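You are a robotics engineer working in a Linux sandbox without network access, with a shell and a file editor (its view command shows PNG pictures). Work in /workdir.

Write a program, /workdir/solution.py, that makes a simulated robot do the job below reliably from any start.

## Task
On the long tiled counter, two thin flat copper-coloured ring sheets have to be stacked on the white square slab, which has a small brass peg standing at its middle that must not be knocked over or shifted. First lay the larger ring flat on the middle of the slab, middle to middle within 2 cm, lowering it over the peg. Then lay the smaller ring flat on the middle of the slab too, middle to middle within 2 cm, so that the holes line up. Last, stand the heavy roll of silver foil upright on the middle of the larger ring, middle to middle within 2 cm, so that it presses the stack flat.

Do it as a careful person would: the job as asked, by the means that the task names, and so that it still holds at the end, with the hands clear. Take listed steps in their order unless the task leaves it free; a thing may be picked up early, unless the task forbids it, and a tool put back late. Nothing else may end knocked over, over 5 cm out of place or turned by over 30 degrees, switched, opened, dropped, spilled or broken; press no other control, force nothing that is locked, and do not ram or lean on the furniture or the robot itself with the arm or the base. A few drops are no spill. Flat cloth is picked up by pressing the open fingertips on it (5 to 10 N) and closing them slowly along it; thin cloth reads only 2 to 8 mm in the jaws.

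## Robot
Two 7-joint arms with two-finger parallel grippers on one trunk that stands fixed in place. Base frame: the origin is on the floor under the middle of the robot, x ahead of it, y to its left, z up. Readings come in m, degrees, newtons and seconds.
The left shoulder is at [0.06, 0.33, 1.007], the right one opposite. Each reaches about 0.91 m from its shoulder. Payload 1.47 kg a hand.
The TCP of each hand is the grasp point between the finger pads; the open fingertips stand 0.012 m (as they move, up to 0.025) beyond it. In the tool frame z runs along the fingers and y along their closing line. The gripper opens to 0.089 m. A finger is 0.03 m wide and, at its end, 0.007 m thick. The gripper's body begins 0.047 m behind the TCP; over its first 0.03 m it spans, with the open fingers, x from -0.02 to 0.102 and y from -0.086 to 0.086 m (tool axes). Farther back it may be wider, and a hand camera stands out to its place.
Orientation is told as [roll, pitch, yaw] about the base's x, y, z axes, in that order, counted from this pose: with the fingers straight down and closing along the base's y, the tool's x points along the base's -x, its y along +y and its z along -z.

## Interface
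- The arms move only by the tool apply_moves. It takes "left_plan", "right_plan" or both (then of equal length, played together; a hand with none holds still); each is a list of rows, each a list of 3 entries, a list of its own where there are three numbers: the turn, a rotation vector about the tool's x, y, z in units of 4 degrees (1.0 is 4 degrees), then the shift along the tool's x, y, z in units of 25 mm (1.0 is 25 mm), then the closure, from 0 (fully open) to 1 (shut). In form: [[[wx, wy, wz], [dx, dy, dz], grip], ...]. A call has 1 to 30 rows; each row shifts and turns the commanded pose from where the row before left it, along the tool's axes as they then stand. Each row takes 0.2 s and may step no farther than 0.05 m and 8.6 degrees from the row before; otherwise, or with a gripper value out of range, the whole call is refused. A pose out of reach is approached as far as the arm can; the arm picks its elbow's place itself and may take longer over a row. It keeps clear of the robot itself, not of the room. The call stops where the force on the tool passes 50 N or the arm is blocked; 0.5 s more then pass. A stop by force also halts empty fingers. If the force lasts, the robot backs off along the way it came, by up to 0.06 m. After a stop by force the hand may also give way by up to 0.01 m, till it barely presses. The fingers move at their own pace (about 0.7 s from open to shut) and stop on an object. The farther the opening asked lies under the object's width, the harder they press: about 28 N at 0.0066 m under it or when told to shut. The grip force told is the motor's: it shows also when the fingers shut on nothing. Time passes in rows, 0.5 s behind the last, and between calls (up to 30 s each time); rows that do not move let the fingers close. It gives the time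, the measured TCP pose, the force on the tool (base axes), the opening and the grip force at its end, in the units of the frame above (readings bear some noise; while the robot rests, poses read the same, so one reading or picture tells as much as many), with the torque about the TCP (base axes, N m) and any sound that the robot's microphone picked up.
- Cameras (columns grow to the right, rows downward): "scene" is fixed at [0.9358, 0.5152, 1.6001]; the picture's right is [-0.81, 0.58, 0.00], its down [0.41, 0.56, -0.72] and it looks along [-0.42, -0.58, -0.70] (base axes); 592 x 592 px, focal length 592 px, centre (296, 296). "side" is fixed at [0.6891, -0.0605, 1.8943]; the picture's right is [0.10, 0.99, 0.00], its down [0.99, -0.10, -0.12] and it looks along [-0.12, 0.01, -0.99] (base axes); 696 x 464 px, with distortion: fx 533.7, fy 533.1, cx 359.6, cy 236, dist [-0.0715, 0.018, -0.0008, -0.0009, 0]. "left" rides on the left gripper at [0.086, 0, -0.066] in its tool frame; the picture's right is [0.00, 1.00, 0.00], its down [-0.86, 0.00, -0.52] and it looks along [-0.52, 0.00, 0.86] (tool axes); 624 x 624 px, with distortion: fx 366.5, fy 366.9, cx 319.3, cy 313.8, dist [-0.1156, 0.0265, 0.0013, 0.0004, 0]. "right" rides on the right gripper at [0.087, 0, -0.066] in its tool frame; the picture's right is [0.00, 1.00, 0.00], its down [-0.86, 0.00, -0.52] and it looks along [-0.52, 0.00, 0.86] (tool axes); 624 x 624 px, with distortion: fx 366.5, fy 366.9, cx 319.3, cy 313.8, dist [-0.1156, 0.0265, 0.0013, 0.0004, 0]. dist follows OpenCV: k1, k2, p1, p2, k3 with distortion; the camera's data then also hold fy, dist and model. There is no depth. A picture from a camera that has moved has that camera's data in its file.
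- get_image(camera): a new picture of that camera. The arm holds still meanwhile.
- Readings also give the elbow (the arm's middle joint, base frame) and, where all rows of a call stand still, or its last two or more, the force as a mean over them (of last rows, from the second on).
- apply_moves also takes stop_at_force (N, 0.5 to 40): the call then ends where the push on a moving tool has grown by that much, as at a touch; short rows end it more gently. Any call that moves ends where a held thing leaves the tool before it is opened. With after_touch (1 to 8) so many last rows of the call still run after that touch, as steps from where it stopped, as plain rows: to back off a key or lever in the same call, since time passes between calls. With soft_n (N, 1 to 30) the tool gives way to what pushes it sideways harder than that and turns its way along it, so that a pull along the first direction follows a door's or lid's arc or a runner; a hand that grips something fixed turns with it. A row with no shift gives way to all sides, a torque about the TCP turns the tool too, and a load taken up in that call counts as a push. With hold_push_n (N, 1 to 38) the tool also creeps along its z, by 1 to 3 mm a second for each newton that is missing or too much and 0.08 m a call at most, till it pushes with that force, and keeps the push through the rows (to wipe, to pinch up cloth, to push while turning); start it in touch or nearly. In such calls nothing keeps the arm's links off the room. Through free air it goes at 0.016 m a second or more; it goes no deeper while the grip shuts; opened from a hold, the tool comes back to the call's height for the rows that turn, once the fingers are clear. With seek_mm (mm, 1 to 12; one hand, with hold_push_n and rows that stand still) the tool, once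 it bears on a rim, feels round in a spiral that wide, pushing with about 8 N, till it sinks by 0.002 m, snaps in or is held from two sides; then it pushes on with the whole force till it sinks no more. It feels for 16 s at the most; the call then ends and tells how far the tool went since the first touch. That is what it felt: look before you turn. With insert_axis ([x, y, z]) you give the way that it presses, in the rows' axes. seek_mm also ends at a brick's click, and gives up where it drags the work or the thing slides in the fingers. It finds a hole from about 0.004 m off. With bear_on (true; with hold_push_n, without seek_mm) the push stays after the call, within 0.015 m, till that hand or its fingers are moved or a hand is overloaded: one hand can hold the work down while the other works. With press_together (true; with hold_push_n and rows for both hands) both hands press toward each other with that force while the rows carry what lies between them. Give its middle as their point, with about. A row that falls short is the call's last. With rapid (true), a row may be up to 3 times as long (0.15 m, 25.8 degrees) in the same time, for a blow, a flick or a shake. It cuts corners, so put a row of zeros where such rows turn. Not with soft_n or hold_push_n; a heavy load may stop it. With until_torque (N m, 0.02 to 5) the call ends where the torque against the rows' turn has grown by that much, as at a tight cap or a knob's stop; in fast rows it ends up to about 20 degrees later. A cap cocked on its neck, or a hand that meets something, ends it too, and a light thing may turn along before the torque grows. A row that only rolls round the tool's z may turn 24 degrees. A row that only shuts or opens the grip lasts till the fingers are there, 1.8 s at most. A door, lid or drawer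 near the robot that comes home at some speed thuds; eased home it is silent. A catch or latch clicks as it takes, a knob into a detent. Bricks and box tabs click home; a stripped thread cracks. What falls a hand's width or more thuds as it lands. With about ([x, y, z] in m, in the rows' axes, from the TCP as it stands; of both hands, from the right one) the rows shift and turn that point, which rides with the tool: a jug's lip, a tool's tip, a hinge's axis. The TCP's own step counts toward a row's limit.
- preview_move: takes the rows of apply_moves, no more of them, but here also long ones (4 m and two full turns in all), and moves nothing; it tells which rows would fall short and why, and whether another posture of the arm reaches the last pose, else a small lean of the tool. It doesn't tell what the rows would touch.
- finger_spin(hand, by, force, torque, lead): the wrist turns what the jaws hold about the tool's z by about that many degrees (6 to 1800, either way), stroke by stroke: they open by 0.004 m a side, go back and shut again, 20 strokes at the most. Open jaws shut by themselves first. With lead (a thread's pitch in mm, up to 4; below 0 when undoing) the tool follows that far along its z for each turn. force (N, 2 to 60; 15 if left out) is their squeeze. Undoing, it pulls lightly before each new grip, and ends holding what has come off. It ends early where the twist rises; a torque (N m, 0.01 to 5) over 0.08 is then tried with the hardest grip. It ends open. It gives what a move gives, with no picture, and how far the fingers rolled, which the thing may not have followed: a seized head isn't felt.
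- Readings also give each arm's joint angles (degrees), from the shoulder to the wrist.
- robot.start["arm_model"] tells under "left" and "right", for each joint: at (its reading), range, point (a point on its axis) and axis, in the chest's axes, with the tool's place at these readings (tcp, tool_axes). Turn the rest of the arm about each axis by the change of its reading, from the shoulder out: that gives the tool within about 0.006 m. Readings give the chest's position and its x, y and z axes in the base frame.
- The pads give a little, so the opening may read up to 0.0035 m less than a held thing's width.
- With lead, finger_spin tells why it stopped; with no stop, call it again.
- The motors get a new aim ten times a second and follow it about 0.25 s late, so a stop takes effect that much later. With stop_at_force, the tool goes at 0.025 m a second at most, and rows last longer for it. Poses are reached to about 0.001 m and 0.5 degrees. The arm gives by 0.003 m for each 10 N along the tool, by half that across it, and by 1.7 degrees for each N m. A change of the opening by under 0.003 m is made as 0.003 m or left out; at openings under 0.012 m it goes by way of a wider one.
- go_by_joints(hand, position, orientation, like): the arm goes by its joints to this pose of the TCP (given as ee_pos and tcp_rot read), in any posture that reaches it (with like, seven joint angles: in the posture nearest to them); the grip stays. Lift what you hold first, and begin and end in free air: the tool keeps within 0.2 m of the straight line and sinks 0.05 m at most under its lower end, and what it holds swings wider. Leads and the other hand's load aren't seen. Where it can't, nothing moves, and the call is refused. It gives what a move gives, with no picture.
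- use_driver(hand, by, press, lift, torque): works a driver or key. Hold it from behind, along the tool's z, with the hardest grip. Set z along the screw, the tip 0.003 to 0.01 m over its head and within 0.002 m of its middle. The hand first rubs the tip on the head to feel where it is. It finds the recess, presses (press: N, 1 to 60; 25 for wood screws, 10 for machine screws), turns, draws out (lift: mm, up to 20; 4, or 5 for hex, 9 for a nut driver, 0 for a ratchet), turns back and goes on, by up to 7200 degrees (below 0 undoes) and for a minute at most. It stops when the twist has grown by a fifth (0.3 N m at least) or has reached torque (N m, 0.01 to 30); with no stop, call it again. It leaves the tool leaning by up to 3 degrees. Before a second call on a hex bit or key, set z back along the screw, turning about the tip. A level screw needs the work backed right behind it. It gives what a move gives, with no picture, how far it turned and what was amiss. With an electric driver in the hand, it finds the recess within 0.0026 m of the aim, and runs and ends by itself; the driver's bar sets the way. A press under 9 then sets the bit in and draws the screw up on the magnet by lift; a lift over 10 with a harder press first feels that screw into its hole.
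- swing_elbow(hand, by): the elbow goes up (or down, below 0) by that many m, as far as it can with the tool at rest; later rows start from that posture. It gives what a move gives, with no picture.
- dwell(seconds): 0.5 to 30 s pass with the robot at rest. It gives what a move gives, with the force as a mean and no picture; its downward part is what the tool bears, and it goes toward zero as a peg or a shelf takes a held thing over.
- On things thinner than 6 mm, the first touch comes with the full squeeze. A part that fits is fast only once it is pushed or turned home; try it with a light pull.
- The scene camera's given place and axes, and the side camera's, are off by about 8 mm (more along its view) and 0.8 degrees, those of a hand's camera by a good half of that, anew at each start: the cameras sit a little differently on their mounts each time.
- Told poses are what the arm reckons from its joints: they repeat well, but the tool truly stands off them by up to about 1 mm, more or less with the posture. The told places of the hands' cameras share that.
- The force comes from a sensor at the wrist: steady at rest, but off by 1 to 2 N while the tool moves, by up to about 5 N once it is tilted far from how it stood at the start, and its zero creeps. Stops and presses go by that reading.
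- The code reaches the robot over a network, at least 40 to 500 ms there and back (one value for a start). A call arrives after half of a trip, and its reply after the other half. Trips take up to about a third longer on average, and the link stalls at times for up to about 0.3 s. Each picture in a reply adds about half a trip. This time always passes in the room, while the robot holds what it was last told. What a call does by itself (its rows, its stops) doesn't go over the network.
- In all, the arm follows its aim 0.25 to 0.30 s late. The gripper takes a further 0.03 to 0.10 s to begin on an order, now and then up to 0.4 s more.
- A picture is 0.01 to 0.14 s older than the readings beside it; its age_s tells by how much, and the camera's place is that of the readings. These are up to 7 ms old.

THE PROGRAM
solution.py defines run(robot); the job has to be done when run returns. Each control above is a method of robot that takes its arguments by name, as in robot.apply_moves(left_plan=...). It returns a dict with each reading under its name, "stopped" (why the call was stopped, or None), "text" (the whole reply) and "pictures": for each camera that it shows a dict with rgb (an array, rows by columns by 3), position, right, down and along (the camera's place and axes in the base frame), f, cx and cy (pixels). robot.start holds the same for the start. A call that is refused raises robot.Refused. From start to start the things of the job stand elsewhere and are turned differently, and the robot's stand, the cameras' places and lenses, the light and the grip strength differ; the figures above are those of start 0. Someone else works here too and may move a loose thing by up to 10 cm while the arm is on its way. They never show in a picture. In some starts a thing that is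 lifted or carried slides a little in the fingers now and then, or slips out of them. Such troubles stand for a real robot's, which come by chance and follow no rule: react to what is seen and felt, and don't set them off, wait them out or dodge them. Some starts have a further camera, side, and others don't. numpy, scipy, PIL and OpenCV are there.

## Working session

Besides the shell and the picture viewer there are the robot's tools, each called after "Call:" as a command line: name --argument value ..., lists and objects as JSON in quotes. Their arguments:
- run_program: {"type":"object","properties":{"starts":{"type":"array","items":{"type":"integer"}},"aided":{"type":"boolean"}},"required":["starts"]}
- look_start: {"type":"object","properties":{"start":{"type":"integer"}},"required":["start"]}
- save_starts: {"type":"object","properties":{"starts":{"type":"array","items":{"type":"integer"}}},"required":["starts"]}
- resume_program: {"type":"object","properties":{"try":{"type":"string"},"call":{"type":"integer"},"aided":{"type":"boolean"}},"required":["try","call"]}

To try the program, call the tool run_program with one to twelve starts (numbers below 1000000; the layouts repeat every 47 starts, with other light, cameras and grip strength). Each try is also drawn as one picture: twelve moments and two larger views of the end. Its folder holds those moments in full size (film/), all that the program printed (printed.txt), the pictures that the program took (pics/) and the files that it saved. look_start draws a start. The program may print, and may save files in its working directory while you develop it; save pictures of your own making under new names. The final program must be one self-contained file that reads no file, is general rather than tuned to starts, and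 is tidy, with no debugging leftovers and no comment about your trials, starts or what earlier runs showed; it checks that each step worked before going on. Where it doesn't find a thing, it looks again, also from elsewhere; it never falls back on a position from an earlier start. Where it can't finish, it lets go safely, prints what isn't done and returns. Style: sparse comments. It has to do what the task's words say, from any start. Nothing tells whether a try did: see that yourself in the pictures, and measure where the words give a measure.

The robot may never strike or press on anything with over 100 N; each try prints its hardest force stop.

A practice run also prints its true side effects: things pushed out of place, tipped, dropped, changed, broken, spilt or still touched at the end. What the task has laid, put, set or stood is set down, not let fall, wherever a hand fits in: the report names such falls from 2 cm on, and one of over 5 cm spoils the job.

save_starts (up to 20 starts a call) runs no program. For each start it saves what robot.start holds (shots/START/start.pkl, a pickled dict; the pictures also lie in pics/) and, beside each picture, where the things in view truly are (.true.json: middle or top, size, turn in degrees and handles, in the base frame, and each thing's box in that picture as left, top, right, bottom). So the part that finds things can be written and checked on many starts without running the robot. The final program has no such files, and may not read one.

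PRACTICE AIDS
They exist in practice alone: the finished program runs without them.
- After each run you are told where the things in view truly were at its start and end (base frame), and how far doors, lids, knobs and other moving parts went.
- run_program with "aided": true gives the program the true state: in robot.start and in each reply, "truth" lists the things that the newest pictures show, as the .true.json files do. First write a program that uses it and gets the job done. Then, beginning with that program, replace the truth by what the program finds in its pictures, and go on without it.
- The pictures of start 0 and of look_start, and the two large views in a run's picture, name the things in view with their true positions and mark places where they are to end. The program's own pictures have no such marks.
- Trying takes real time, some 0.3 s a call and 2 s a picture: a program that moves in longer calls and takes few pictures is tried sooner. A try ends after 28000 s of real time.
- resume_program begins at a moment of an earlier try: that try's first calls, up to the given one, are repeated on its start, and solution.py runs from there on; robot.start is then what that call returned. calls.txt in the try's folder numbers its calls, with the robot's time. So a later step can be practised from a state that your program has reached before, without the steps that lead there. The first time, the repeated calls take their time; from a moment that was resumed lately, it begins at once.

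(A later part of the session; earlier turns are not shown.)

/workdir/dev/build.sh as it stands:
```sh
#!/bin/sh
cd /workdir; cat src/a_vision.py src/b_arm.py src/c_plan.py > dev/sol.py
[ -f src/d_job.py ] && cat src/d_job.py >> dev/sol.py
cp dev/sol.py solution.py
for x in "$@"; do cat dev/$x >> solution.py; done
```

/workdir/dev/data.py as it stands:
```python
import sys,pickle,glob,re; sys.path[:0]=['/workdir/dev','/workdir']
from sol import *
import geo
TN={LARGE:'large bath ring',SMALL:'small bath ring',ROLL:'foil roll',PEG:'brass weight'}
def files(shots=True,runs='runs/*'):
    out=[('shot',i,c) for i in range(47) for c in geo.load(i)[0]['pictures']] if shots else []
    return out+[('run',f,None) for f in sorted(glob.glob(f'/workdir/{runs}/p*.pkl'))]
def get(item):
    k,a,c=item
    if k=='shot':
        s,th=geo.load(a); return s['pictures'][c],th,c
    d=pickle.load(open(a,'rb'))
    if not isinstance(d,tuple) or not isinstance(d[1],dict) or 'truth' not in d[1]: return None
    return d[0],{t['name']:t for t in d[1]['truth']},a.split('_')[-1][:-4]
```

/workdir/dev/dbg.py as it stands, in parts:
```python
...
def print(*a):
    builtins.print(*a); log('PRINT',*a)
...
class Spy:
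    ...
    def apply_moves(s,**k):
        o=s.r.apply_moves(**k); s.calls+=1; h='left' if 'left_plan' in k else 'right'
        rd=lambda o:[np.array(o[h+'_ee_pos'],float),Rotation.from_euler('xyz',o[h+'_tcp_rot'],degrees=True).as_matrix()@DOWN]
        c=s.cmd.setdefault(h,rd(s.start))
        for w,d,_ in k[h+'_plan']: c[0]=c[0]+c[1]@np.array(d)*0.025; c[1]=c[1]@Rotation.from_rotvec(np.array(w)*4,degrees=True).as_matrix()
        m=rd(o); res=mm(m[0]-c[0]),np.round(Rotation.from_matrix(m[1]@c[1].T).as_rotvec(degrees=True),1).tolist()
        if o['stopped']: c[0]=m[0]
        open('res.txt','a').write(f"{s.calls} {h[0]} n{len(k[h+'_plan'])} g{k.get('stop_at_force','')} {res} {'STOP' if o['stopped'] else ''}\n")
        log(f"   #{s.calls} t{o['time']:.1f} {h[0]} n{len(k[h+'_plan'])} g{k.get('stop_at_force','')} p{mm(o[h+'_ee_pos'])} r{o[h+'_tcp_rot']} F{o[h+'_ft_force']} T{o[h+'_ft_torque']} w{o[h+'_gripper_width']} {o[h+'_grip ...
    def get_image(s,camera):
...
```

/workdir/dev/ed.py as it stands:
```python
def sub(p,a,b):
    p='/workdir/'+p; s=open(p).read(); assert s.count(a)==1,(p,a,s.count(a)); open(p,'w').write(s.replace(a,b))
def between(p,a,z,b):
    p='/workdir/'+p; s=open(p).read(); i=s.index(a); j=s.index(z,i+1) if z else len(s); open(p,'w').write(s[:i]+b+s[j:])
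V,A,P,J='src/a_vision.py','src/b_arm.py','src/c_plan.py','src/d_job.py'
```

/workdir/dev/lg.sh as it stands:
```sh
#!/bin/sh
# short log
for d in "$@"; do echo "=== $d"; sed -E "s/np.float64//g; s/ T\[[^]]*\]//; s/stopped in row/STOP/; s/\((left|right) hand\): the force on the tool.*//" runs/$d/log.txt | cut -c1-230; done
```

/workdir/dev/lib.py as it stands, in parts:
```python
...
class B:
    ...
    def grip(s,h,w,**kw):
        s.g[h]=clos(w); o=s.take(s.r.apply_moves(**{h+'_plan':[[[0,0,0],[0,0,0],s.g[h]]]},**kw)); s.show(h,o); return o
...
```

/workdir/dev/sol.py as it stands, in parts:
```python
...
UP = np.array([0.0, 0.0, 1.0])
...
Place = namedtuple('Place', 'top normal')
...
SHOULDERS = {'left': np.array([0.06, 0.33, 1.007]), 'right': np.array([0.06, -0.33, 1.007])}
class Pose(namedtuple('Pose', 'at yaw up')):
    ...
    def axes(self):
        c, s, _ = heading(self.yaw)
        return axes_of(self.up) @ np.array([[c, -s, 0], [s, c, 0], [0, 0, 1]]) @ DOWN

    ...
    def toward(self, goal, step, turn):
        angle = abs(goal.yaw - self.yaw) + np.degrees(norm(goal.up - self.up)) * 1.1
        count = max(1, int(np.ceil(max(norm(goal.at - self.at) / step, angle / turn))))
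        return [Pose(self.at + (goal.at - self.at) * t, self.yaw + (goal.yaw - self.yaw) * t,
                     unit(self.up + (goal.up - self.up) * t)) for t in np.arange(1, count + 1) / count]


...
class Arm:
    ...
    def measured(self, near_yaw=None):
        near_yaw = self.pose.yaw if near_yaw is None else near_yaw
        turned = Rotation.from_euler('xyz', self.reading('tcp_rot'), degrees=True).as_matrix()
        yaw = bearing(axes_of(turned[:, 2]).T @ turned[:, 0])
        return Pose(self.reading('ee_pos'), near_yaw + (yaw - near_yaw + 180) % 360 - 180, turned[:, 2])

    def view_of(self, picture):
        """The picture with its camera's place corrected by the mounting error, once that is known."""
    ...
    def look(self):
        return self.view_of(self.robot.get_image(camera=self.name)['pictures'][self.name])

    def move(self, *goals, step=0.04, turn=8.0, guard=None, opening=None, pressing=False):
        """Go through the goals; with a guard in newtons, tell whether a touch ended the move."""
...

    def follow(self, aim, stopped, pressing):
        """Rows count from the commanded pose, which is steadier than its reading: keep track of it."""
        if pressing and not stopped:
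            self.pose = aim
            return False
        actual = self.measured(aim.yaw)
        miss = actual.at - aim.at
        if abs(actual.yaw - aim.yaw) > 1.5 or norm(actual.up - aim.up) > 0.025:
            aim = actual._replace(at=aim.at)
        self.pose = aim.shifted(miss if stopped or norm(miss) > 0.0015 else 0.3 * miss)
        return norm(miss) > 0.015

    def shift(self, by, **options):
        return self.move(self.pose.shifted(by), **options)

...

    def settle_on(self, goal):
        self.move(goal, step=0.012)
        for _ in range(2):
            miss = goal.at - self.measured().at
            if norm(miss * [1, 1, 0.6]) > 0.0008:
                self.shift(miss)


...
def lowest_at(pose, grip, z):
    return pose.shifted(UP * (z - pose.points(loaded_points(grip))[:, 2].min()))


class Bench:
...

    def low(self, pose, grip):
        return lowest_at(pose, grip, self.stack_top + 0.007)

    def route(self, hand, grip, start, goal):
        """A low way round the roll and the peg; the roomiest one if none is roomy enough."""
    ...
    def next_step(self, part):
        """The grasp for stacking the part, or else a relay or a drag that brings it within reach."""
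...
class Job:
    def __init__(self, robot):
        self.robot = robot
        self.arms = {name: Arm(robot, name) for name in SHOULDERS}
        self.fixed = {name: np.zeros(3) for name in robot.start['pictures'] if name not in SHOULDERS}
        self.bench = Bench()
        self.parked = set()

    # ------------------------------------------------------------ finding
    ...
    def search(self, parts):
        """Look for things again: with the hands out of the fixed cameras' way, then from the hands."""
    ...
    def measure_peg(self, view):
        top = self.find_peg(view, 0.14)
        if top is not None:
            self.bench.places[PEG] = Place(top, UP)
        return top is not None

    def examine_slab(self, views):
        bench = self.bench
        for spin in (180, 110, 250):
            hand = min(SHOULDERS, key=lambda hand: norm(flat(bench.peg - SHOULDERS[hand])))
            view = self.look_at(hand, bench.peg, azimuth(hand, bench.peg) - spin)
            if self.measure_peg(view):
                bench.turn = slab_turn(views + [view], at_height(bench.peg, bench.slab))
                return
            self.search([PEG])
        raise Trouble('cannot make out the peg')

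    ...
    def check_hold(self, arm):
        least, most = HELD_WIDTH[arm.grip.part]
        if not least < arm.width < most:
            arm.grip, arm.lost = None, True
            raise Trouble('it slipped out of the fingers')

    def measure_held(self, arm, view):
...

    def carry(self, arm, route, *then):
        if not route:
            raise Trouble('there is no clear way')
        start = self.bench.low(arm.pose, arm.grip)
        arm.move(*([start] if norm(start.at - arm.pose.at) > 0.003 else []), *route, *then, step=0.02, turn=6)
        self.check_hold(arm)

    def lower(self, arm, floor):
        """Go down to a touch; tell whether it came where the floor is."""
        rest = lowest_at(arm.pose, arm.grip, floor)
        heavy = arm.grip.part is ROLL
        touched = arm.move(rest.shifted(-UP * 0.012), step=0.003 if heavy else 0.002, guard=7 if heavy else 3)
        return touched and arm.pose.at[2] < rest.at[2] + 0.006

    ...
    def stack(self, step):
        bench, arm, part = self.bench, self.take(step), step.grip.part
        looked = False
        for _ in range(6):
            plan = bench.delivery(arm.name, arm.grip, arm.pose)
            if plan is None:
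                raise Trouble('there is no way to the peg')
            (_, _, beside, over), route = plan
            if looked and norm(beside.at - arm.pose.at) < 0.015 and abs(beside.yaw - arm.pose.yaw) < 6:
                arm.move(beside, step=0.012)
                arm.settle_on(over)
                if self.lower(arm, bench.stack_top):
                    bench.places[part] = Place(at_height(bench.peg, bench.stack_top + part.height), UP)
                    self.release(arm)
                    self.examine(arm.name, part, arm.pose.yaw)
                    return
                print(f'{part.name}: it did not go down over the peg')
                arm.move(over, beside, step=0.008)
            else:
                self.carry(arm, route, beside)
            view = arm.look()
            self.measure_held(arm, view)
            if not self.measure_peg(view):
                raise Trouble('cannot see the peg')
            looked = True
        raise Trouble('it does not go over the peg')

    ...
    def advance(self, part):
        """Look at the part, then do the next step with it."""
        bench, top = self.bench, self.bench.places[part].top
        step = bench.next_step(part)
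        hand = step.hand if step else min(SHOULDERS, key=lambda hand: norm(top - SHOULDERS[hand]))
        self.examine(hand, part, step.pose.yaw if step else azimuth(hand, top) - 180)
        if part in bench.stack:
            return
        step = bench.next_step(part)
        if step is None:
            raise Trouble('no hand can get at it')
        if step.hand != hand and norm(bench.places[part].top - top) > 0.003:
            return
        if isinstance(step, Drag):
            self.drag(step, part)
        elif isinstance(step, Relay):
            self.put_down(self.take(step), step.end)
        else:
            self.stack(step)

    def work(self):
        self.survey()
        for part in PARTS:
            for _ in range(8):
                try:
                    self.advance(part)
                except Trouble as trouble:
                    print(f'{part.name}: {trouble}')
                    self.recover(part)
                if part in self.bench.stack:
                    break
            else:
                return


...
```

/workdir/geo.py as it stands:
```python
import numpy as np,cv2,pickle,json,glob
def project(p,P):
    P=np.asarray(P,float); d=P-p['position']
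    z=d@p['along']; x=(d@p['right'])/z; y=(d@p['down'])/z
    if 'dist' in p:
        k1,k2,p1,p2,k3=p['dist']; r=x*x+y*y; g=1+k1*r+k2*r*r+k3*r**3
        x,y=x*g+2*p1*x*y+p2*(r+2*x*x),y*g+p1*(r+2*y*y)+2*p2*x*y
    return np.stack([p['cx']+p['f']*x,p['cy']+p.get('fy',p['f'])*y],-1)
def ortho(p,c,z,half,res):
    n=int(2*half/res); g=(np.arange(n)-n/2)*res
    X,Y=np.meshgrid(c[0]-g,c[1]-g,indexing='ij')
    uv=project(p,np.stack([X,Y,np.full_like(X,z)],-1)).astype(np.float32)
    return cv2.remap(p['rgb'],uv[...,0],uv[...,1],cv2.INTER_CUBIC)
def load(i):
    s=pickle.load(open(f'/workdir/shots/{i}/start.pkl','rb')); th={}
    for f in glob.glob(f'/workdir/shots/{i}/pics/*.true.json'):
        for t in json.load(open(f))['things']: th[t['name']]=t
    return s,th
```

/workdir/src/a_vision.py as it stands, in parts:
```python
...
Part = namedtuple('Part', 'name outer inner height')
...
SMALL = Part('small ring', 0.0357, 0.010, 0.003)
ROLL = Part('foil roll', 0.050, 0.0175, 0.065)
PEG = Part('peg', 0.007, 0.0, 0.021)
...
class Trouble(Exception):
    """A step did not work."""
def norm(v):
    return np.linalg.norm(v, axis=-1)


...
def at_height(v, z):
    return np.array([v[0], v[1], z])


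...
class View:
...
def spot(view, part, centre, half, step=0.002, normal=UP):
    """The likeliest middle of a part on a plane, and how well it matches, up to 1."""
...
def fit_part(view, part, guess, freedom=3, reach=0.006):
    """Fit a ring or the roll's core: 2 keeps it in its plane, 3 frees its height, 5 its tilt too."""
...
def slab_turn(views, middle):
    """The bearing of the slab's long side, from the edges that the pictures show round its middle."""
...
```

View /tmp/m.png

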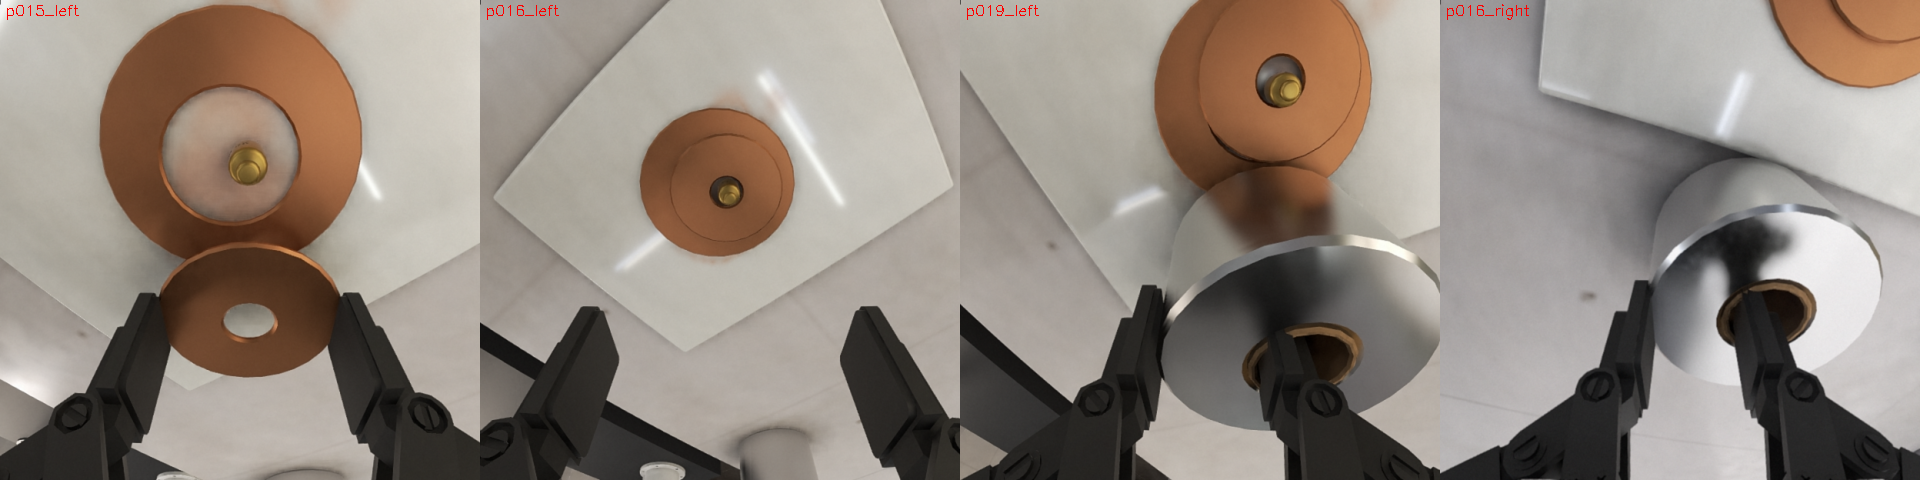

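```bash
cd /workdir/dev && python3 - <<'E'
from ed import *
sub(V,"ROLL = Part('foil roll', 0.050, 0.0175, 0.065)","ROLL = Part('foil roll', 0.050, 0.0182, 0.065)")
between(A,"    def follow(self","    def shift(self",'''    def follow(self, aim, stopped, pressing):
        """Rows count from the commanded pose, which is steadier than its reading: keep track of it."""
        actual = self.measured(aim.yaw)
        miss = norm(actual.at - aim.at)
        askew = abs(actual.yaw - aim.yaw) > 1.5 or norm(actual.up - aim.up) > 0.025
        self.pose = actual if stopped or (not pressing and (miss > 0.003 or askew)) else aim
        return not pressing and miss > 0.015

''')
between(A,"    def settle_on(self",None,'''    def settle_on(self, goal, **options):
        touched = self.move(goal, step=0.012, **options)
        miss = goal.at - self.measured().at
        if not touched and norm(miss) > 0.001:
            self.shift(0.6 * miss)
        return touched
''')
sub(P,"""    def low(self, pose, grip):
        return lowest_at(pose, grip, self.stack_top + 0.007)
""",'''    def low(self, pose, grip):
        """The pose at carrying height: a ring has little way to fall, the roll has room to sag."""
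        return lowest_at(pose, grip, self.slab + 0.03 if grip.part is ROLL else self.stack_top + 0.007)
''')
between(J,"    def carry(self","    def lower(self",'''    def carry(self, arm, route):
        """Carry gently; the roll can sag in the fingers unfelt, so it is looked at on the way."""
        if not route:
            raise Trouble('there is no clear way')
        way = [pose for a, b in zip([arm.pose] + route, route) for pose in a.toward(b, 0.012, 4)]
        legs = -(-len(way) // 6) if arm.grip.part is ROLL else 1
        for number, leg in enumerate(np.array_split(np.arange(len(way)), legs)):
            if number:
                self.measure_held(arm, arm.look())
            poses = [self.bench.low(pose, arm.grip) for pose in [arm.pose] + [way[i] for i in leg]]
            if arm.move(*poses, step=0.015, guard=5):
                self.measure_held(arm, arm.look())
                raise Trouble('it touched something on the way')
            self.check_hold(arm)

''')
sub(J,"""                self.carry(arm, route, beside)
            view = arm.look()
            self.measure_held(arm, view)
            if not self.measure_peg(view):
                raise Trouble('cannot see the peg')
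""","""                self.carry(arm, route)
                arm.move(beside, step=0.012)
            view = arm.look()
            self.measure_held(arm, view)
            if part is ROLL and arm.grip.top[2] > 0.006:
                raise Trouble('it has sagged in the fingers')
            self.slab_known = self.measure_peg(view)
            if not self.slab_known:
                raise Trouble('cannot see the peg')
""")
sub(J,"""        bench, top = self.bench, self.bench.places[part].top
        step = bench.next_step(part)
""","""        if not self.slab_known:
            self.examine_slab([])
        bench, top = self.bench, self.bench.places[part].top
        step = bench.next_step(part)
""")
sub(J,"""                bench.turn = slab_turn(views + [view], at_height(bench.peg, bench.slab))
""","""                bench.turn, self.slab_known = slab_turn(views + [view], at_height(bench.peg, bench.slab)), True
""")
sub(J,"        self.parked = set()\n","        self.slab_known = False\n        self.parked = set()\n")
sub(J,"for _ in range(8):","for _ in range(20):")
sub('dev/dbg.py',"(o['stopped'] or '')[:60]","(o['stopped'] or '')[:160]")
E
cd ..; sh dev/build.sh dbg.py; python3 dev/p1.py '[0]' | grep -c BAD
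```

```text
0
```

Call:
run_program --starts '[0,10,25,33,16]' --aided true

```text
start 0: the program ran to its end; ended at 507 s after 306 calls; force stops 0; side effects: none; picture: runs/020_start0/film.png
truly, at the start (base frame, m): large bath ring middle [0.556, 0.162, 0.891], turned -67.0 degrees; ointment slab middle [0.776, 0.05, 0.896], turned -90.0 degrees; small bath ring middle [0.798, -0.204, 0.891], turned -97.0 degrees; foil roll middle [0.604, -0.216, 0.922], turned -43.0 degrees; brass weight middle [0.776, 0.05, 0.912], turned 180.0 degrees
truly, at the end (base frame, m): large bath ring middle [0.768, 0.051, 0.903], turned -58.0 degrees; ointment slab middle [0.776, 0.05, 0.896], turned -90.0 degrees; small bath ring middle [0.776, 0.05, 0.906], turned -157.0 degrees; foil roll middle [0.771, 0.055, 0.94], turned -37.0 degrees; brass weight middle [0.776, 0.05, 0.912], turned 180.0 degrees
small ring: it slipped out of the fingers
foil roll: the finger missed the core
foil roll: the finger missed the core
foil roll: the finger missed the core
foil roll: the finger missed the core
foil roll: the finger missed the core
foil roll: the finger missed the core
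foil roll: the finger missed the core
foil roll: the finger missed the core
foil roll: the finger missed the core
foil roll: the finger missed the core
foil roll: the finger missed the core
foil roll: the finger missed the core
foil roll: the finger missed the core
foil roll: the finger missed the core
foil roll: the finger missed the core
foil roll: the finger missed the core
foil roll: the finger missed the core
foil roll: the finger missed the core
Not stacked: foil roll

start 10: the program ran to its end; ended at 493 s after 317 calls; force stops 0; side effects: none; picture: runs/020_start10/film.png
truly, at the start (base frame, m): large bath ring middle [0.466, 0.169, 0.891], turned -63.0 degrees; ointment slab middle [0.68, 0.021, 0.896], turned -90.0 degrees; small bath ring middle [0.692, -0.202, 0.891], turned 7.0 degrees; foil roll middle [0.511, -0.263, 0.922], turned 118.0 degrees; brass weight middle [0.68, 0.021, 0.912], turned 180.0 degrees
truly, at the end (base frame, m): large bath ring middle [0.675, 0.015, 0.903], turned -68.0 degrees; ointment slab middle [0.68, 0.021, 0.896], turned -90.0 degrees; small bath ring middle [0.678, 0.021, 0.906], turned 30.0 degrees; foil roll middle [0.679, 0.018, 0.94], turned 130.0 degrees; brass weight middle [0.68, 0.021, 0.912], turned 180.0 degrees
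foil roll: the finger missed the core
foil roll: the finger missed the core
foil roll: the finger missed the core
foil roll: the finger missed the core
foil roll: the finger missed the core
foil roll: the finger missed the core
foil roll: the finger missed the core
foil roll: it touched something on the way
foil roll: the finger missed the core
foil roll: the finger missed the core
foil roll: it touched something on the way
foil roll: the finger missed the core
foil roll: the finger missed the core
foil roll: it touched something on the way
foil roll: the finger missed the core
foil roll: the finger missed the core
Not stacked: foil roll

start 25: the program ran to its end; ended at 800 s after 494 calls; force stops 0; side effects: none; picture: runs/020_start25/film.png
truly, at the start (base frame, m): large bath ring middle [0.806, 0.428, 0.891], turned -11.0 degrees; ointment slab middle [0.73, 0.239, 0.896], turned -90.0 degrees; small bath ring middle [0.71, 0.049, 0.891], turned 180.0 degrees; foil roll middle [0.548, -0.099, 0.922], turned 46.0 degrees; brass weight middle [0.73, 0.239, 0.912], turned 180.0 degrees
truly, at the end (base frame, m): large bath ring middle [0.721, 0.237, 0.903], turned -62.0 degrees; ointment slab middle [0.73, 0.239, 0.896], turned -90.0 degrees; small bath ring middle [0.714, 0.22, 0.906], turned -104.0 degrees; foil roll middle [0.716, 0.216, 0.94], turned -148.0 degrees; brass weight middle [0.715, 0.218, 0.912], turned 168.0 degrees
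large ring: it slipped out of the fingers
large ring: it slipped out of the fingers
foil roll: cannot see how it lies in the fingers
foil roll: it touched something on the way
foil roll: it touched something on the way
foil roll: it has been moved
foil roll: it touched something on the way
foil roll: the finger missed the core
foil roll: the finger missed the core
foil roll: it touched something on the way
foil roll: it touched something on the way
Not stacked: foil roll

start 33: the program ran to its end; ended at 580 s after 267 calls; force stops 0; side effects: none; picture: runs/020_start33/film.png
truly, at the start (base frame, m): large bath ring middle [0.561, 0.095, 0.891], turned 123.0 degrees; ointment slab middle [0.789, 0.0, 0.896], turned -90.0 degrees; small bath ring middle [0.914, -0.254, 0.891], turned 121.0 degrees; foil roll middle [0.695, -0.257, 0.922], turned -60.0 degrees; brass weight middle [0.789, 0.0, 0.912], turned 180.0 degrees
truly, at the end (base frame, m): large bath ring middle [0.783, -0.005, 0.903], turned 118.0 degrees; ointment slab middle [0.789, 0.0, 0.896], turned -90.0 degrees; small bath ring middle [0.786, 0.0, 0.906], turned 179.0 degrees; foil roll middle [0.782, -0.002, 0.94], turned -55.0 degrees; brass weight middle [0.787, -0.001, 0.912], turned -179.0 degrees
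large ring: it has been moved
foil roll: the finger missed the core
foil roll: the finger missed the core
foil roll: the finger missed the core
foil roll: the finger missed the core
foil roll: the finger missed the core
foil roll: the finger missed the core
foil roll: the finger missed the core
foil roll: the finger missed the core
foil roll: the finger missed the core
foil roll: the finger missed the core
foil roll: the finger missed the core
foil roll: the finger missed the core
foil roll: the finger missed the core
foil roll: the finger missed the core
foil roll: the finger missed the core
foil roll: the finger missed the core
foil roll: the finger missed the core
foil roll: the finger missed the core
foil roll: the finger missed the core
Not stacked: foil roll

start 16: the program ran to its end; ended at 481 s after 273 calls; force stops 0; side effects: none; picture: runs/020_start16/film.png
truly, at the start (base frame, m): large bath ring middle [0.564, 0.267, 0.891], turned -38.0 degrees; ointment slab middle [0.764, 0.05, 0.896], turned -90.0 degrees; small bath ring middle [0.73, -0.186, 0.891], turned 143.0 degrees; foil roll middle [0.57, -0.181, 0.922], turned 87.0 degrees; brass weight middle [0.764, 0.05, 0.912], turned 180.0 degrees
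truly, at the end (base frame, m): large bath ring middle [0.755, 0.052, 0.903], turned -42.0 degrees; ointment slab middle [0.764, 0.05, 0.896], turned -90.0 degrees; small bath ring middle [0.764, 0.049, 0.906], turned 108.0 degrees; foil roll middle [0.758, 0.053, 0.94], turned 103.0 degrees; brass weight middle [0.764, 0.05, 0.912], turned 180.0 degrees
foil roll: the finger missed the core
foil roll: the finger missed the core
foil roll: the finger missed the core
foil roll: the finger missed the core
foil roll: the finger missed the core
foil roll: the finger missed the core
foil roll: the finger missed the core
foil roll: the finger missed the core
foil roll: the finger missed the core
foil roll: the finger missed the core
foil roll: the finger missed the core
foil roll: the finger missed the core
foil roll: the finger missed the core
foil roll: the finger missed the core
foil roll: the finger missed the core
foil roll: the finger missed the core
foil roll: the finger missed the core
foil roll: the finger missed the core
Not stacked: foil roll
```

```bash
cd /workdir && for s in 0 10 25 33 16; do sh dev/lg.sh 020_start$s | grep -E '===|measure foil|held|PRINT|lower' | awk '/===/{print} /measure foil/{f=1} f&&n++<13' | cut -c1-150; done; grep -h -o 'stopped in row.*' runs/020_start*/log.txt | sed -E 's/[0-9.]+/N/g' | sort | uniq -c
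```

```text
=== 020_start0
measure foil roll ([603.7, -215.6, 954.7], (0.0), 'err [-0.3, 0.4, 0.2]')
measure foil roll ([604.2, -215.7, 954.7], (0.0), 'err [0.2, 0.3, 0.2]')
held [-1.8, 32.6, -10.4] [ 0.  0. -1.] err [1.7, -1.7, -1.2]
lower True -1.0 lean 0
measure foil roll ([539.4, -160.8, 954.7], (0.0), 'err [-0.6, -0.8, 0.2]')
measure foil roll ([539.6, -161.4, 954.7], (0.0), 'err [-0.4, -1.4, 0.2]')
held [-2.8, 33.1, -13.7] [-0. -0. -1.] err [-1.6, -1.9, -0.1]
held [-2.5, 33.1, -13.7] [-0.  0. -1.] err [-2.3, -1.2, -0.1]
held [-3.0, 33.0, -13.6] [-0. -0. -1.] err [-4.2, -1.3, -0.0]
held [-2.8, 33.2, -13.3] [-0. -0. -1.] err [-5.3, 0.1, -0.2]
lower True -2.9 lean 11
measure foil roll ([771.7, 52.8, 966.7], (0.0), 'err [0.7, -2.2, -5.8]')
measure foil roll ([775.2, 56.3, 966.7], (0.0), 'err [4.2, 1.3, -5.8]')
=== 020_start10
measure foil roll ([509.5, -264.1, 955.3], (0.0), 'err [-1.5, -1.1, 0.8]')
measure foil roll ([510.8, -264.1, 955.3], (0.0), 'err [-0.2, -1.1, 0.8]')
held [-1.5, 29.1, -10.7] [ 0.  0. -1.] err [-0.3, -1.6, 0.2]
held [-1.1, 29.6, -10.7] [ 0. -0. -1.] err [-0.3, -2.1, -0.1]
held [-1.3, 29.4, -10.4] [-0.  0. -1.] err [-0.3, -2.2, -0.1]
held [-1.2, 29.5, -11.0] [ 0.  0. -1.] err [-0.4, -2.1, -0.1]
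lower True -1.0 lean 3
measure foil roll ([678.2, 18.8, 967.3], (0.0), 'err [1.2, -2.2, -5.2]')
measure foil roll ([677.3, 18.0, 967.3], (0.0), 'err [0.3, -3.0, -5.2]')
measure foil roll ([676.7, 14.6, 967.3], (0.0), 'err [-0.3, -6.4, -5.2]')
PRINT foil roll: the finger missed the core
measure foil roll ([677.1, 17.7, 967.3], (0.0), 'err [0.1, -3.3, -5.2]')
measure foil roll ([676.5, 14.6, 967.3], (0.0), 'err [-0.5, -6.4, -5.2]')
=== 020_start25
measure foil roll ([546.7, -101.4, 955.8], (0.0), 'err [-1.3, -2.4, 1.3]')
measure foil roll ([547.8, -101.3, 955.8], (0.0), 'err [-0.2, -2.3, 1.3]')
PRINT foil roll: cannot see how it lies in the fingers
lower False 35.7 lean 0
lower False 32.1 lean 0
measure foil roll ([547.8, -101.5, 955.8], (0.0), 'err [-1.2, -2.5, 1.3]')
measure foil roll ([548.5, -101.3, 955.8], (0.0), 'err [-0.5, -2.3, 1.3]')
held [-1.9, 32.3, -9.6] [-0.  0. -1.] err [0.3, -1.7, 0.5]
held [-1.7, 31.9, -10.4] [-0.  0. -1.] err [-0.3, -1.9, 1.4]
held [-0.4, 31.5, -8.1] [ 0. -0. -1.] err [-0.2, -1.1, 1.9]
PRINT foil roll: it touched something on the way
held [-0.5, 31.4, -8.5] [ 0. -0. -1.] err [-0.1, 0.2, 2.3]
held [-0.1, 31.4, -8.1] [-0. -0. -1.] err [0.4, -0.5, 2.3]
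=== 020_start33
measure foil roll ([693.7, -257.5, 955.4], (0.0), 'err [-1.3, -0.5, 0.9]')
measure foil roll ([694.5, -257.5, 955.4], (0.0), 'err [-0.5, -0.5, 0.9]')
held [-1.4, 29.2, -10.2] [-0. -0. -1.] err [-2.9, -1.9, -0.7]
held [-0.9, 29.1, -9.6] [-0. -0. -1.] err [-5.0, -3.3, -0.8]
held [-1.8, 29.1, -9.9] [ 0. -0. -1.] err [-7.9, -5.1, -2.2]
lower True -4.4 lean 17
measure foil roll ([782.8, -2.2, 967.4], (0.0), 'err [0.8, -0.2, -5.1]')
measure foil roll ([784.5, -4.5, 967.4], (0.0), 'err [2.5, -2.5, -5.1]')
measure foil roll ([785.5, -8.9, 967.4], (0.0), 'err [3.5, -6.9, -5.1]')
PRINT foil roll: the finger missed the core
measure foil roll ([784.9, -4.7, 967.4], (0.0), 'err [2.9, -2.7, -5.1]')
measure foil roll ([785.7, -8.7, 967.4], (0.0), 'err [3.7, -6.7, -5.1]')
PRINT foil roll: the finger missed the core
=== 020_start16
measure foil roll ([569.9, -183.1, 955.3], (0.0), 'err [-0.1, -2.1, 0.8]')
measure foil roll ([570.2, -182.6, 955.3], (0.0), 'err [0.2, -1.6, 0.8]')
lower True 1.8 lean 1
measure foil roll ([536.2, -161.0, 955.3], (0.0), 'err [0.2, -0.0, 0.8]')
measure foil roll ([535.7, -161.9, 955.3], (0.0), 'err [-0.3, -0.9, 0.8]')
held [-1.3, 31.9, -12.1] [ 0.  0. -1.] err [-2.0, -0.8, 0.4]
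held [-0.8, 31.5, -13.7] [-0.  0. -1.] err [-3.4, 0.4, 1.3]
held [-1.3, 31.8, -12.6] [-0. -0. -1.] err [-4.0, 1.2, 0.8]
held [-1.2, 32.1, -12.7] [ 0.  0. -1.] err [-4.4, 1.8, 0.6]
lower True -2.7 lean 10
measure foil roll ([758.6, 50.9, 967.3], (0.0), 'err [0.6, -2.1, -5.2]')
measure foil roll ([759.6, 50.3, 967.3], (0.0), 'err [1.6, -2.7, -5.2]')
measure foil roll ([759.7, 47.2, 967.3], (0.0), 'err [1.7, -5.8, -5.2]')
     49 stopped in row N (left hand): the force on the tool changed by as much as was asked; the commanded pose now lies on the row's line, as far along as the tool go
     76 stopped in row N (left hand): the force on the tool changed by as much as was asked; the commanded pose now lies on the row's line, as far along as the tool got
      2 stopped in row N (left hand): the held thing left the tool; the commanded pose is now the measured one
     11 stopped in row N (right hand): the force on the tool changed by as much as was asked; the commanded pose now lies on the row's line, as far along as the tool g
      8 stopped in row N (right hand): the force on the tool changed by as much as was asked; the commanded pose now lies on the row's line, as far along as the tool go
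      1 stopped in row N (right hand): the held thing left the tool; the commanded pose is now the measured one
```

```bash
cd /workdir && sh dev/lg.sh 020_start25 | awk '/measure foil/{f=1} f&&n++<62' | cut -c1-150;  sh dev/lg.sh 020_start25 | grep -n "brass" | cut -c1-250
```

```text
measure foil roll ([546.7, -101.4, 955.8], (0.0), 'err [-1.3, -2.4, 1.3]')
STEP foil roll ('Grasp', 'left', [522.7, -80.2, 942.8], -132, 0, '') 0.2s
   #104 t168.9 l n1 g p[530.9, -114.2, 1039.8] r[3.2, 0.2, -131.2] F[0.3, -0.2, -0.1] w0.0568 0.1 
   #105 t172.2 l n13 g8 p[523.1, -81.0, 986.5] r[0.0, -0.2, -131.4] F[0.3, -0.1, 0.2] w0.0568 0.1 
   #106 pic 20 left 
measure foil roll ([547.8, -101.3, 955.8], (0.0), 'err [-0.2, -2.3, 1.3]')
   #107 t173.3 l n1 g p[524.1, -81.4, 986.7] r[0.0, -0.2, -131.4] F[0.1, 0.1, 0.0] w0.0568 0.0 
   #108 t174.2 l n1 g p[524.7, -80.3, 987.7] r[0.0, -0.1, -131.3] F[0.2, 0.0, 0.0] w0.0568 0.0 
   #109 t177.3 l n12 g6 p[525.4, -80.8, 941.9] r[0.0, -0.1, -131.3] F[0.0, 0.2, 0.1] w0.0568 0.1 
   #110 t180.9 l n6 g p[525.1, -80.4, 942.2] r[0.0, 0.0, -131.0] F[1.1, 1.4, 0.0] w0.0364 27.2 
   #111 t181.8 l n1 g p[525.0, -80.5, 942.2] r[-0.1, 0.0, -131.1] F[-2.5, 2.5, 4.7] w0.0364 28.0 
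   #112 t184.6 l n4 g p[525.4, -80.9, 983.8] r[-0.3, 0.3, -131.6] F[0.2, 0.2, -9.6] w0.0384 27.9 
   #113 t188.3 l n7 g5 p[559.1, -20.5, 984.1] r[0.1, 0.2, -127.3] F[0.0, -0.1, -9.4] w0.0384 27.8 
   #114 pic 21 left {'foil ': ([0.581, -0.035, 0.934], 11)}
PRINT foil roll: cannot see how it lies in the fingers
   #115 t192.3 l n7 g5 p[525.2, -81.4, 984.3] r[0.1, 0.0, -131.3] F[0.3, 0.1, -9.2] w0.0384 27.1 
   #116 t193.8 l n19 g7 p[524.9, -81.0, 978.5] r[0.0, 0.0, -131.3] F[0.4, 0.2, -9.4] w0.0372 28.0 STOP 4 
lower False 35.7 lean 0
   #117 t195.3 l n16 g7 p[525.6, -81.0, 975.0] r[0.2, 0.0, -131.3] F[0.1, -0.1, -8.9] w0.0369 27.3 STOP 4 
lower False 32.1 lean 0
   #118 t197.7 l n4 g p[525.2, -80.7, 974.8] r[0.2, 0.0, -131.3] F[0.3, 0.0, 0.1] w0.0576 0.0 
   #119 t200.0 l n8 g p[525.7, -81.2, 1020.8] r[0.3, 0.0, -131.3] F[0.0, 0.0, -0.1] w0.0576 0.1 
STEP foil roll ('Grasp', 'left', [523.9, -80.1, 942.8], -131, 0, '') 0.2s
   #120 t201.7 l n1 g p[531.4, -114.0, 1039.7] r[2.8, 0.3, -131.8] F[0.3, 0.2, 0.2] w0.0884 0.0 
   #121 pic 22 left {'foil ': ([0.549, -0.099, 0.922], 0)}
measure foil roll ([547.8, -101.5, 955.8], (0.0), 'err [-1.2, -2.5, 1.3]')
STEP foil roll ('Grasp', 'left', [523.8, -80.3, 942.8], -131, 0, '') 0.2s
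   #122 t203.2 l n1 g p[531.4, -113.9, 1039.9] r[2.8, 0.2, -131.8] F[0.3, 0.2, 0.1] w0.0564 0.0 
   #123 t206.5 l n13 g8 p[523.4, -81.1, 987.9] r[-0.2, 0.1, -131.7] F[0.5, 0.1, 0.1] w0.0564 0.1 
   #124 pic 23 left 
measure foil roll ([548.5, -101.3, 955.8], (0.0), 'err [-0.5, -2.3, 1.3]')
   #125 t207.6 l n1 g p[524.6, -80.6, 987.0] r[-0.2, 0.1, -131.7] F[0.2, 0.1, -0.1] w0.0564 0.0 
   #126 t210.7 l n12 g6 p[523.9, -80.2, 942.6] r[-0.2, 0.1, -131.6] F[0.3, 0.2, 0.1] w0.0564 0.1 
   #127 t214.0 l n6 g p[524.2, -80.0, 943.4] r[-0.4, 0.2, -131.5] F[-0.4, 3.6, 3.9] w0.0364 27.7 
   #128 t214.9 l n1 g p[523.6, -80.4, 943.5] r[-0.4, 0.2, -131.7] F[-1.2, 3.2, 3.4] w0.0364 27.8 
   #129 t216.4 l n4 g p[523.8, -80.3, 984.7] r[-0.5, 0.2, -131.4] F[0.2, -0.1, -9.6] w0.0364 27.2 
   #130 t220.2 l n7 g5 p[557.6, -19.6, 984.7] r[-0.5, 0.1, -127.3] F[0.1, -0.2, -9.6] w0.0364 27.8 
   #131 pic 24 left {'foil ': ([0.582, -0.039, 0.961], 1)}
held [-1.9, 32.3, -9.6] [-0.  0. -1.] err [0.3, -1.7, 0.5]
   #132 t223.6 l n6 g5 p[586.1, 31.3, 987.6] r[-0.3, 0.2, -123.9] F[0.0, 0.1, -9.5] w0.0364 27.4 
   #133 pic 25 left {'foil ': ([0.612, 0.014, 0.964], 1)}
held [-1.7, 31.9, -10.4] [-0.  0. -1.] err [-0.3, -1.9, 1.4]
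   #134 t226.7 l n6 g5 p[605.9, 66.4, 987.5] r[-0.2, 0.2, -120.8] F[0.3, 0.6, -9.3] w0.0364 27.1 STOP 6 
   #135 pic 26 left {'foil ': ([0.633, 0.051, 0.961], 1)}
held [-0.4, 31.5, -8.1] [ 0. -0. -1.] err [-0.2, -1.1, 1.9]
PRINT foil roll: it touched something on the way
   #136 t230.3 l n6 g5 p[577.2, 13.3, 989.5] r[-0.3, -0.1, -124.3] F[0.5, 0.1, -9.4] w0.0364 27.7 
   #137 pic 27 left {'foil ': ([0.603, -0.005, 0.963], 1)}
held [-0.5, 31.4, -8.5] [ 0. -0. -1.] err [-0.1, 0.2, 2.3]
   #138 t234.0 l n6 g5 p[547.7, -39.0, 989.7] r[0.0, 0.1, -128.1] F[0.2, 0.2, -9.4] w0.0364 27.4 
   #139 pic 28 left {'foil ': ([0.572, -0.058, 0.963], 1)}
held [-0.1, 31.4, -8.1] [-0. -0. -1.] err [0.4, -0.5, 2.3]
   #140 t236.9 l n5 g5 p[529.2, -72.2, 989.4] r[-0.1, 0.0, -130.7] F[-0.1, -0.5, -9.4] w0.0364 27.7 STOP 5 
   #141 pic 29 left {'foil ': ([0.553, -0.093, 0.957], 1)}
held [-0.6, 31.3, -1.9] [-0.  0. -1.] err [-0.5, -0.1, 1.8]
   #142 t240.8 l n16 g7 p[530.6, -71.3, 953.6] r[0.6, -0.1, -130.7] F[0.7, 0.2, -7.5] w0.0364 26.7 STOP 15 
lower True -0.5 lean 1
   #143 t242.5 l n4 g p[530.2, -72.1, 954.1] r[0.1, 0.0, -130.8] F[0.2, 0.1, -0.1] w0.0584 0.0 
   #144 t244.8 l n8 g p[530.0, -71.9, 998.7] r[0.1, 0.0, -130.8] F[0.4, 0.3, -0.2] w0.0584 0.0 
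   #145 t245.7 l n1 g p[529.9, -72.6, 1015.1] r[-0.6, 0.3, -130.8] F[0.3, 0.3, 0.1] w0.0584 0.0 
STEP foil roll ('Grasp', 'left', [524.6, -80.1, 942.8], -131, 0, '') 0.2s
   #146 t247.1 l n2 g p[532.0, -114.9, 1040.1] r[2.4, 0.2, -131.4] F[0.1, -0.1, -0.2] w0.0888 0.1 
4:   #3 pic 0 left {'large': ([0.806, 0.428, 0.891], 0), 'ointm': ([0.73, 0.239, 0.896], 0), 'small': ([0.71, 0.049, 0.891], 0), 'foil ': ([0.548, -0.099, 0.922], 0), 'brass': ([0.73, 0.239, 0.912], 0), 'woode': ([1.015, 0.239, 0.91
350:   #254 pic 52 left {'small': ([0.726, 0.234, 0.906], 0), 'foil ': ([0.715, 0.223, 0.94], 0), 'brass': ([0.723, 0.232, 0.912], 0)}
386:   #277 pic 58 left {'small': ([0.721, 0.231, 0.906], 0), 'foil ': ([0.714, 0.221, 0.941], 0), 'brass': ([0.722, 0.23, 0.912], 0)}
412:   #295 pic 61 left {'foil ': ([0.701, 0.2, 0.965], 1), 'brass': ([0.721, 0.229, 0.912], 0)}
623:   #447 pic 90 left {'small': ([0.718, 0.224, 0.906], 0), 'foil ': ([0.71, 0.21, 0.94], 0), 'brass': ([0.715, 0.22, 0.914], 19)}
627:   #449 pic 91 left {'large': ([0.724, 0.24, 0.903], 0), 'small': ([0.717, 0.224, 0.906], 0), 'foil ': ([0.711, 0.211, 0.94], 0), 'brass': ([0.717, 0.221, 0.912], 0)}
650:   #466 pic 94 left {'large': ([0.721, 0.237, 0.903], 0), 'small': ([0.714, 0.221, 0.906], 0), 'foil ': ([0.689, 0.161, 0.96], 0), 'brass': ([0.715, 0.218, 0.912], 0)}
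```

```bash
cd /workdir && cat >> dev/data.py <<'E'
def calibrated(f):
    """View of a run picture, corrected as the program would."""
    import os,json
    d=os.path.dirname(f); pic,o=pickle.load(open(f,'rb')); cam=f.split('_')[-1][:-4]
    v=View(pic); th={t['name']:t for t in o.get('truth',[])}
    if cam in SHOULDERS:
        key=(d,cam)
        if key not in _M:
            st=int(re.search(r'start(\d+)',d).group(1))
            _M[key]=None
            if st<47:
                class R: start=geo.load(st)[0]
                arm=Arm(R,cam); arm.view_of(R.start['pictures'][cam]); _M[key]=arm.mount_error
        e=_M[key]
        if e: v.position,v.axes=v.position+v.axes@e[0],v.axes@e[1]
    return v,th
_M={}
E
cat > /tmp/q.py <<'E'
import sys; sys.path.insert(0,'/workdir/dev')
from data import *
mm=lambda v:np.round(np.asarray(v)*1000,1).tolist()
for d in sorted(glob.glob('runs/0[12][078]_start*')):
    if d<'runs/017': continue
    n=0; res=[]
    for f in sorted(glob.glob(d+'/p*_[lr]*.pkl')):
        o=pickle.load(open(f,'rb'))[1]; t=[t for t in o['truth'] if t['name']=='foil roll']
        if not t or abs(t[0]['centre'][2]-0.94)>0.0015 or t[0]['tilt']>1: continue
        v,th=calibrated(f); top=np.array(t[0]['centre'])+UP*0.0325
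        g,sc=spot(v,ROLL,top,(0.045,0.045)); p=fit_part(v,ROLL,Place(g,UP)); q=fit_part(v,ROLL,Place(g,UP),2)
        print(f[5:],round(sc,2),round(norm(v.position-top),3),p and mm(p.top-top),q and mm(q.top-top)); n+=1
        if n>1: break
E
python3 /tmp/q.py
```

```text
017_start1/p016_right.pkl 1.0 0.163 [-1.6, -0.2, -6.8] [-1.5, 3.4, 0.0]
017_start22/p015_right.pkl 1.0 0.169 [0.6, -4.5, -8.0] [-0.5, -0.4, 0.0]
017_start9/p016_left.pkl 1.0 0.176 [-1.4, -2.9, -8.5] [1.2, 0.8, 0.0]
018_start13/p020_left.pkl 1.0 0.172 [-1.9, -3.1, -7.5] [-0.0, 1.0, 0.0]
018_start25/p020_left.pkl 1.0 0.162 [-0.6, -5.0, -6.2] [-0.4, -2.9, 0.0]
018_start27/p017_left.pkl 1.0 0.175 [-2.4, -4.2, -7.5] [-1.3, -1.8, 0.0]
018_start4/p015_left.pkl 0.99 0.169 [1.2, -2.7, -6.8] [1.7, 0.8, 0.0]
020_start0/p028_left.pkl 0.99 0.167 [0.8, -2.8, -7.2] [0.6, 1.2, 0.0]
020_start0/p029_left.pkl 1.0 0.164 [4.1, 1.3, -5.7] [0.5, -0.8, 0.0]
020_start10/p016_right.pkl 0.99 0.166 [1.8, -2.7, -6.9] [-1.2, -0.2, 0.0]
020_start10/p017_left.pkl 0.99 0.153 [0.2, -3.6, -6.4] [0.3, 0.3, 0.0]
020_start16/p021_left.pkl 0.97 0.17 [0.6, -3.8, -8.8] [1.4, 0.8, 0.0]
020_start16/p022_left.pkl 0.99 0.165 [1.7, -3.4, -6.6] [1.4, 0.5, 0.0]
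020_start25/p037_left.pkl 1.0 0.159 [-0.0, -4.5, -6.5] [1.0, -1.5, 0.0]
020_start25/p038_left.pkl 1.0 0.153 [0.8, -4.4, -5.6] [1.0, -1.8, 0.0]
020_start33/p020_right.pkl 1.0 0.174 [2.6, -0.9, -8.4] [-2.9, 1.5, 0.0]
020_start33/p021_left.pkl 1.0 0.171 [2.9, -3.4, -6.5] [0.7, 1.1, 0.0]
```

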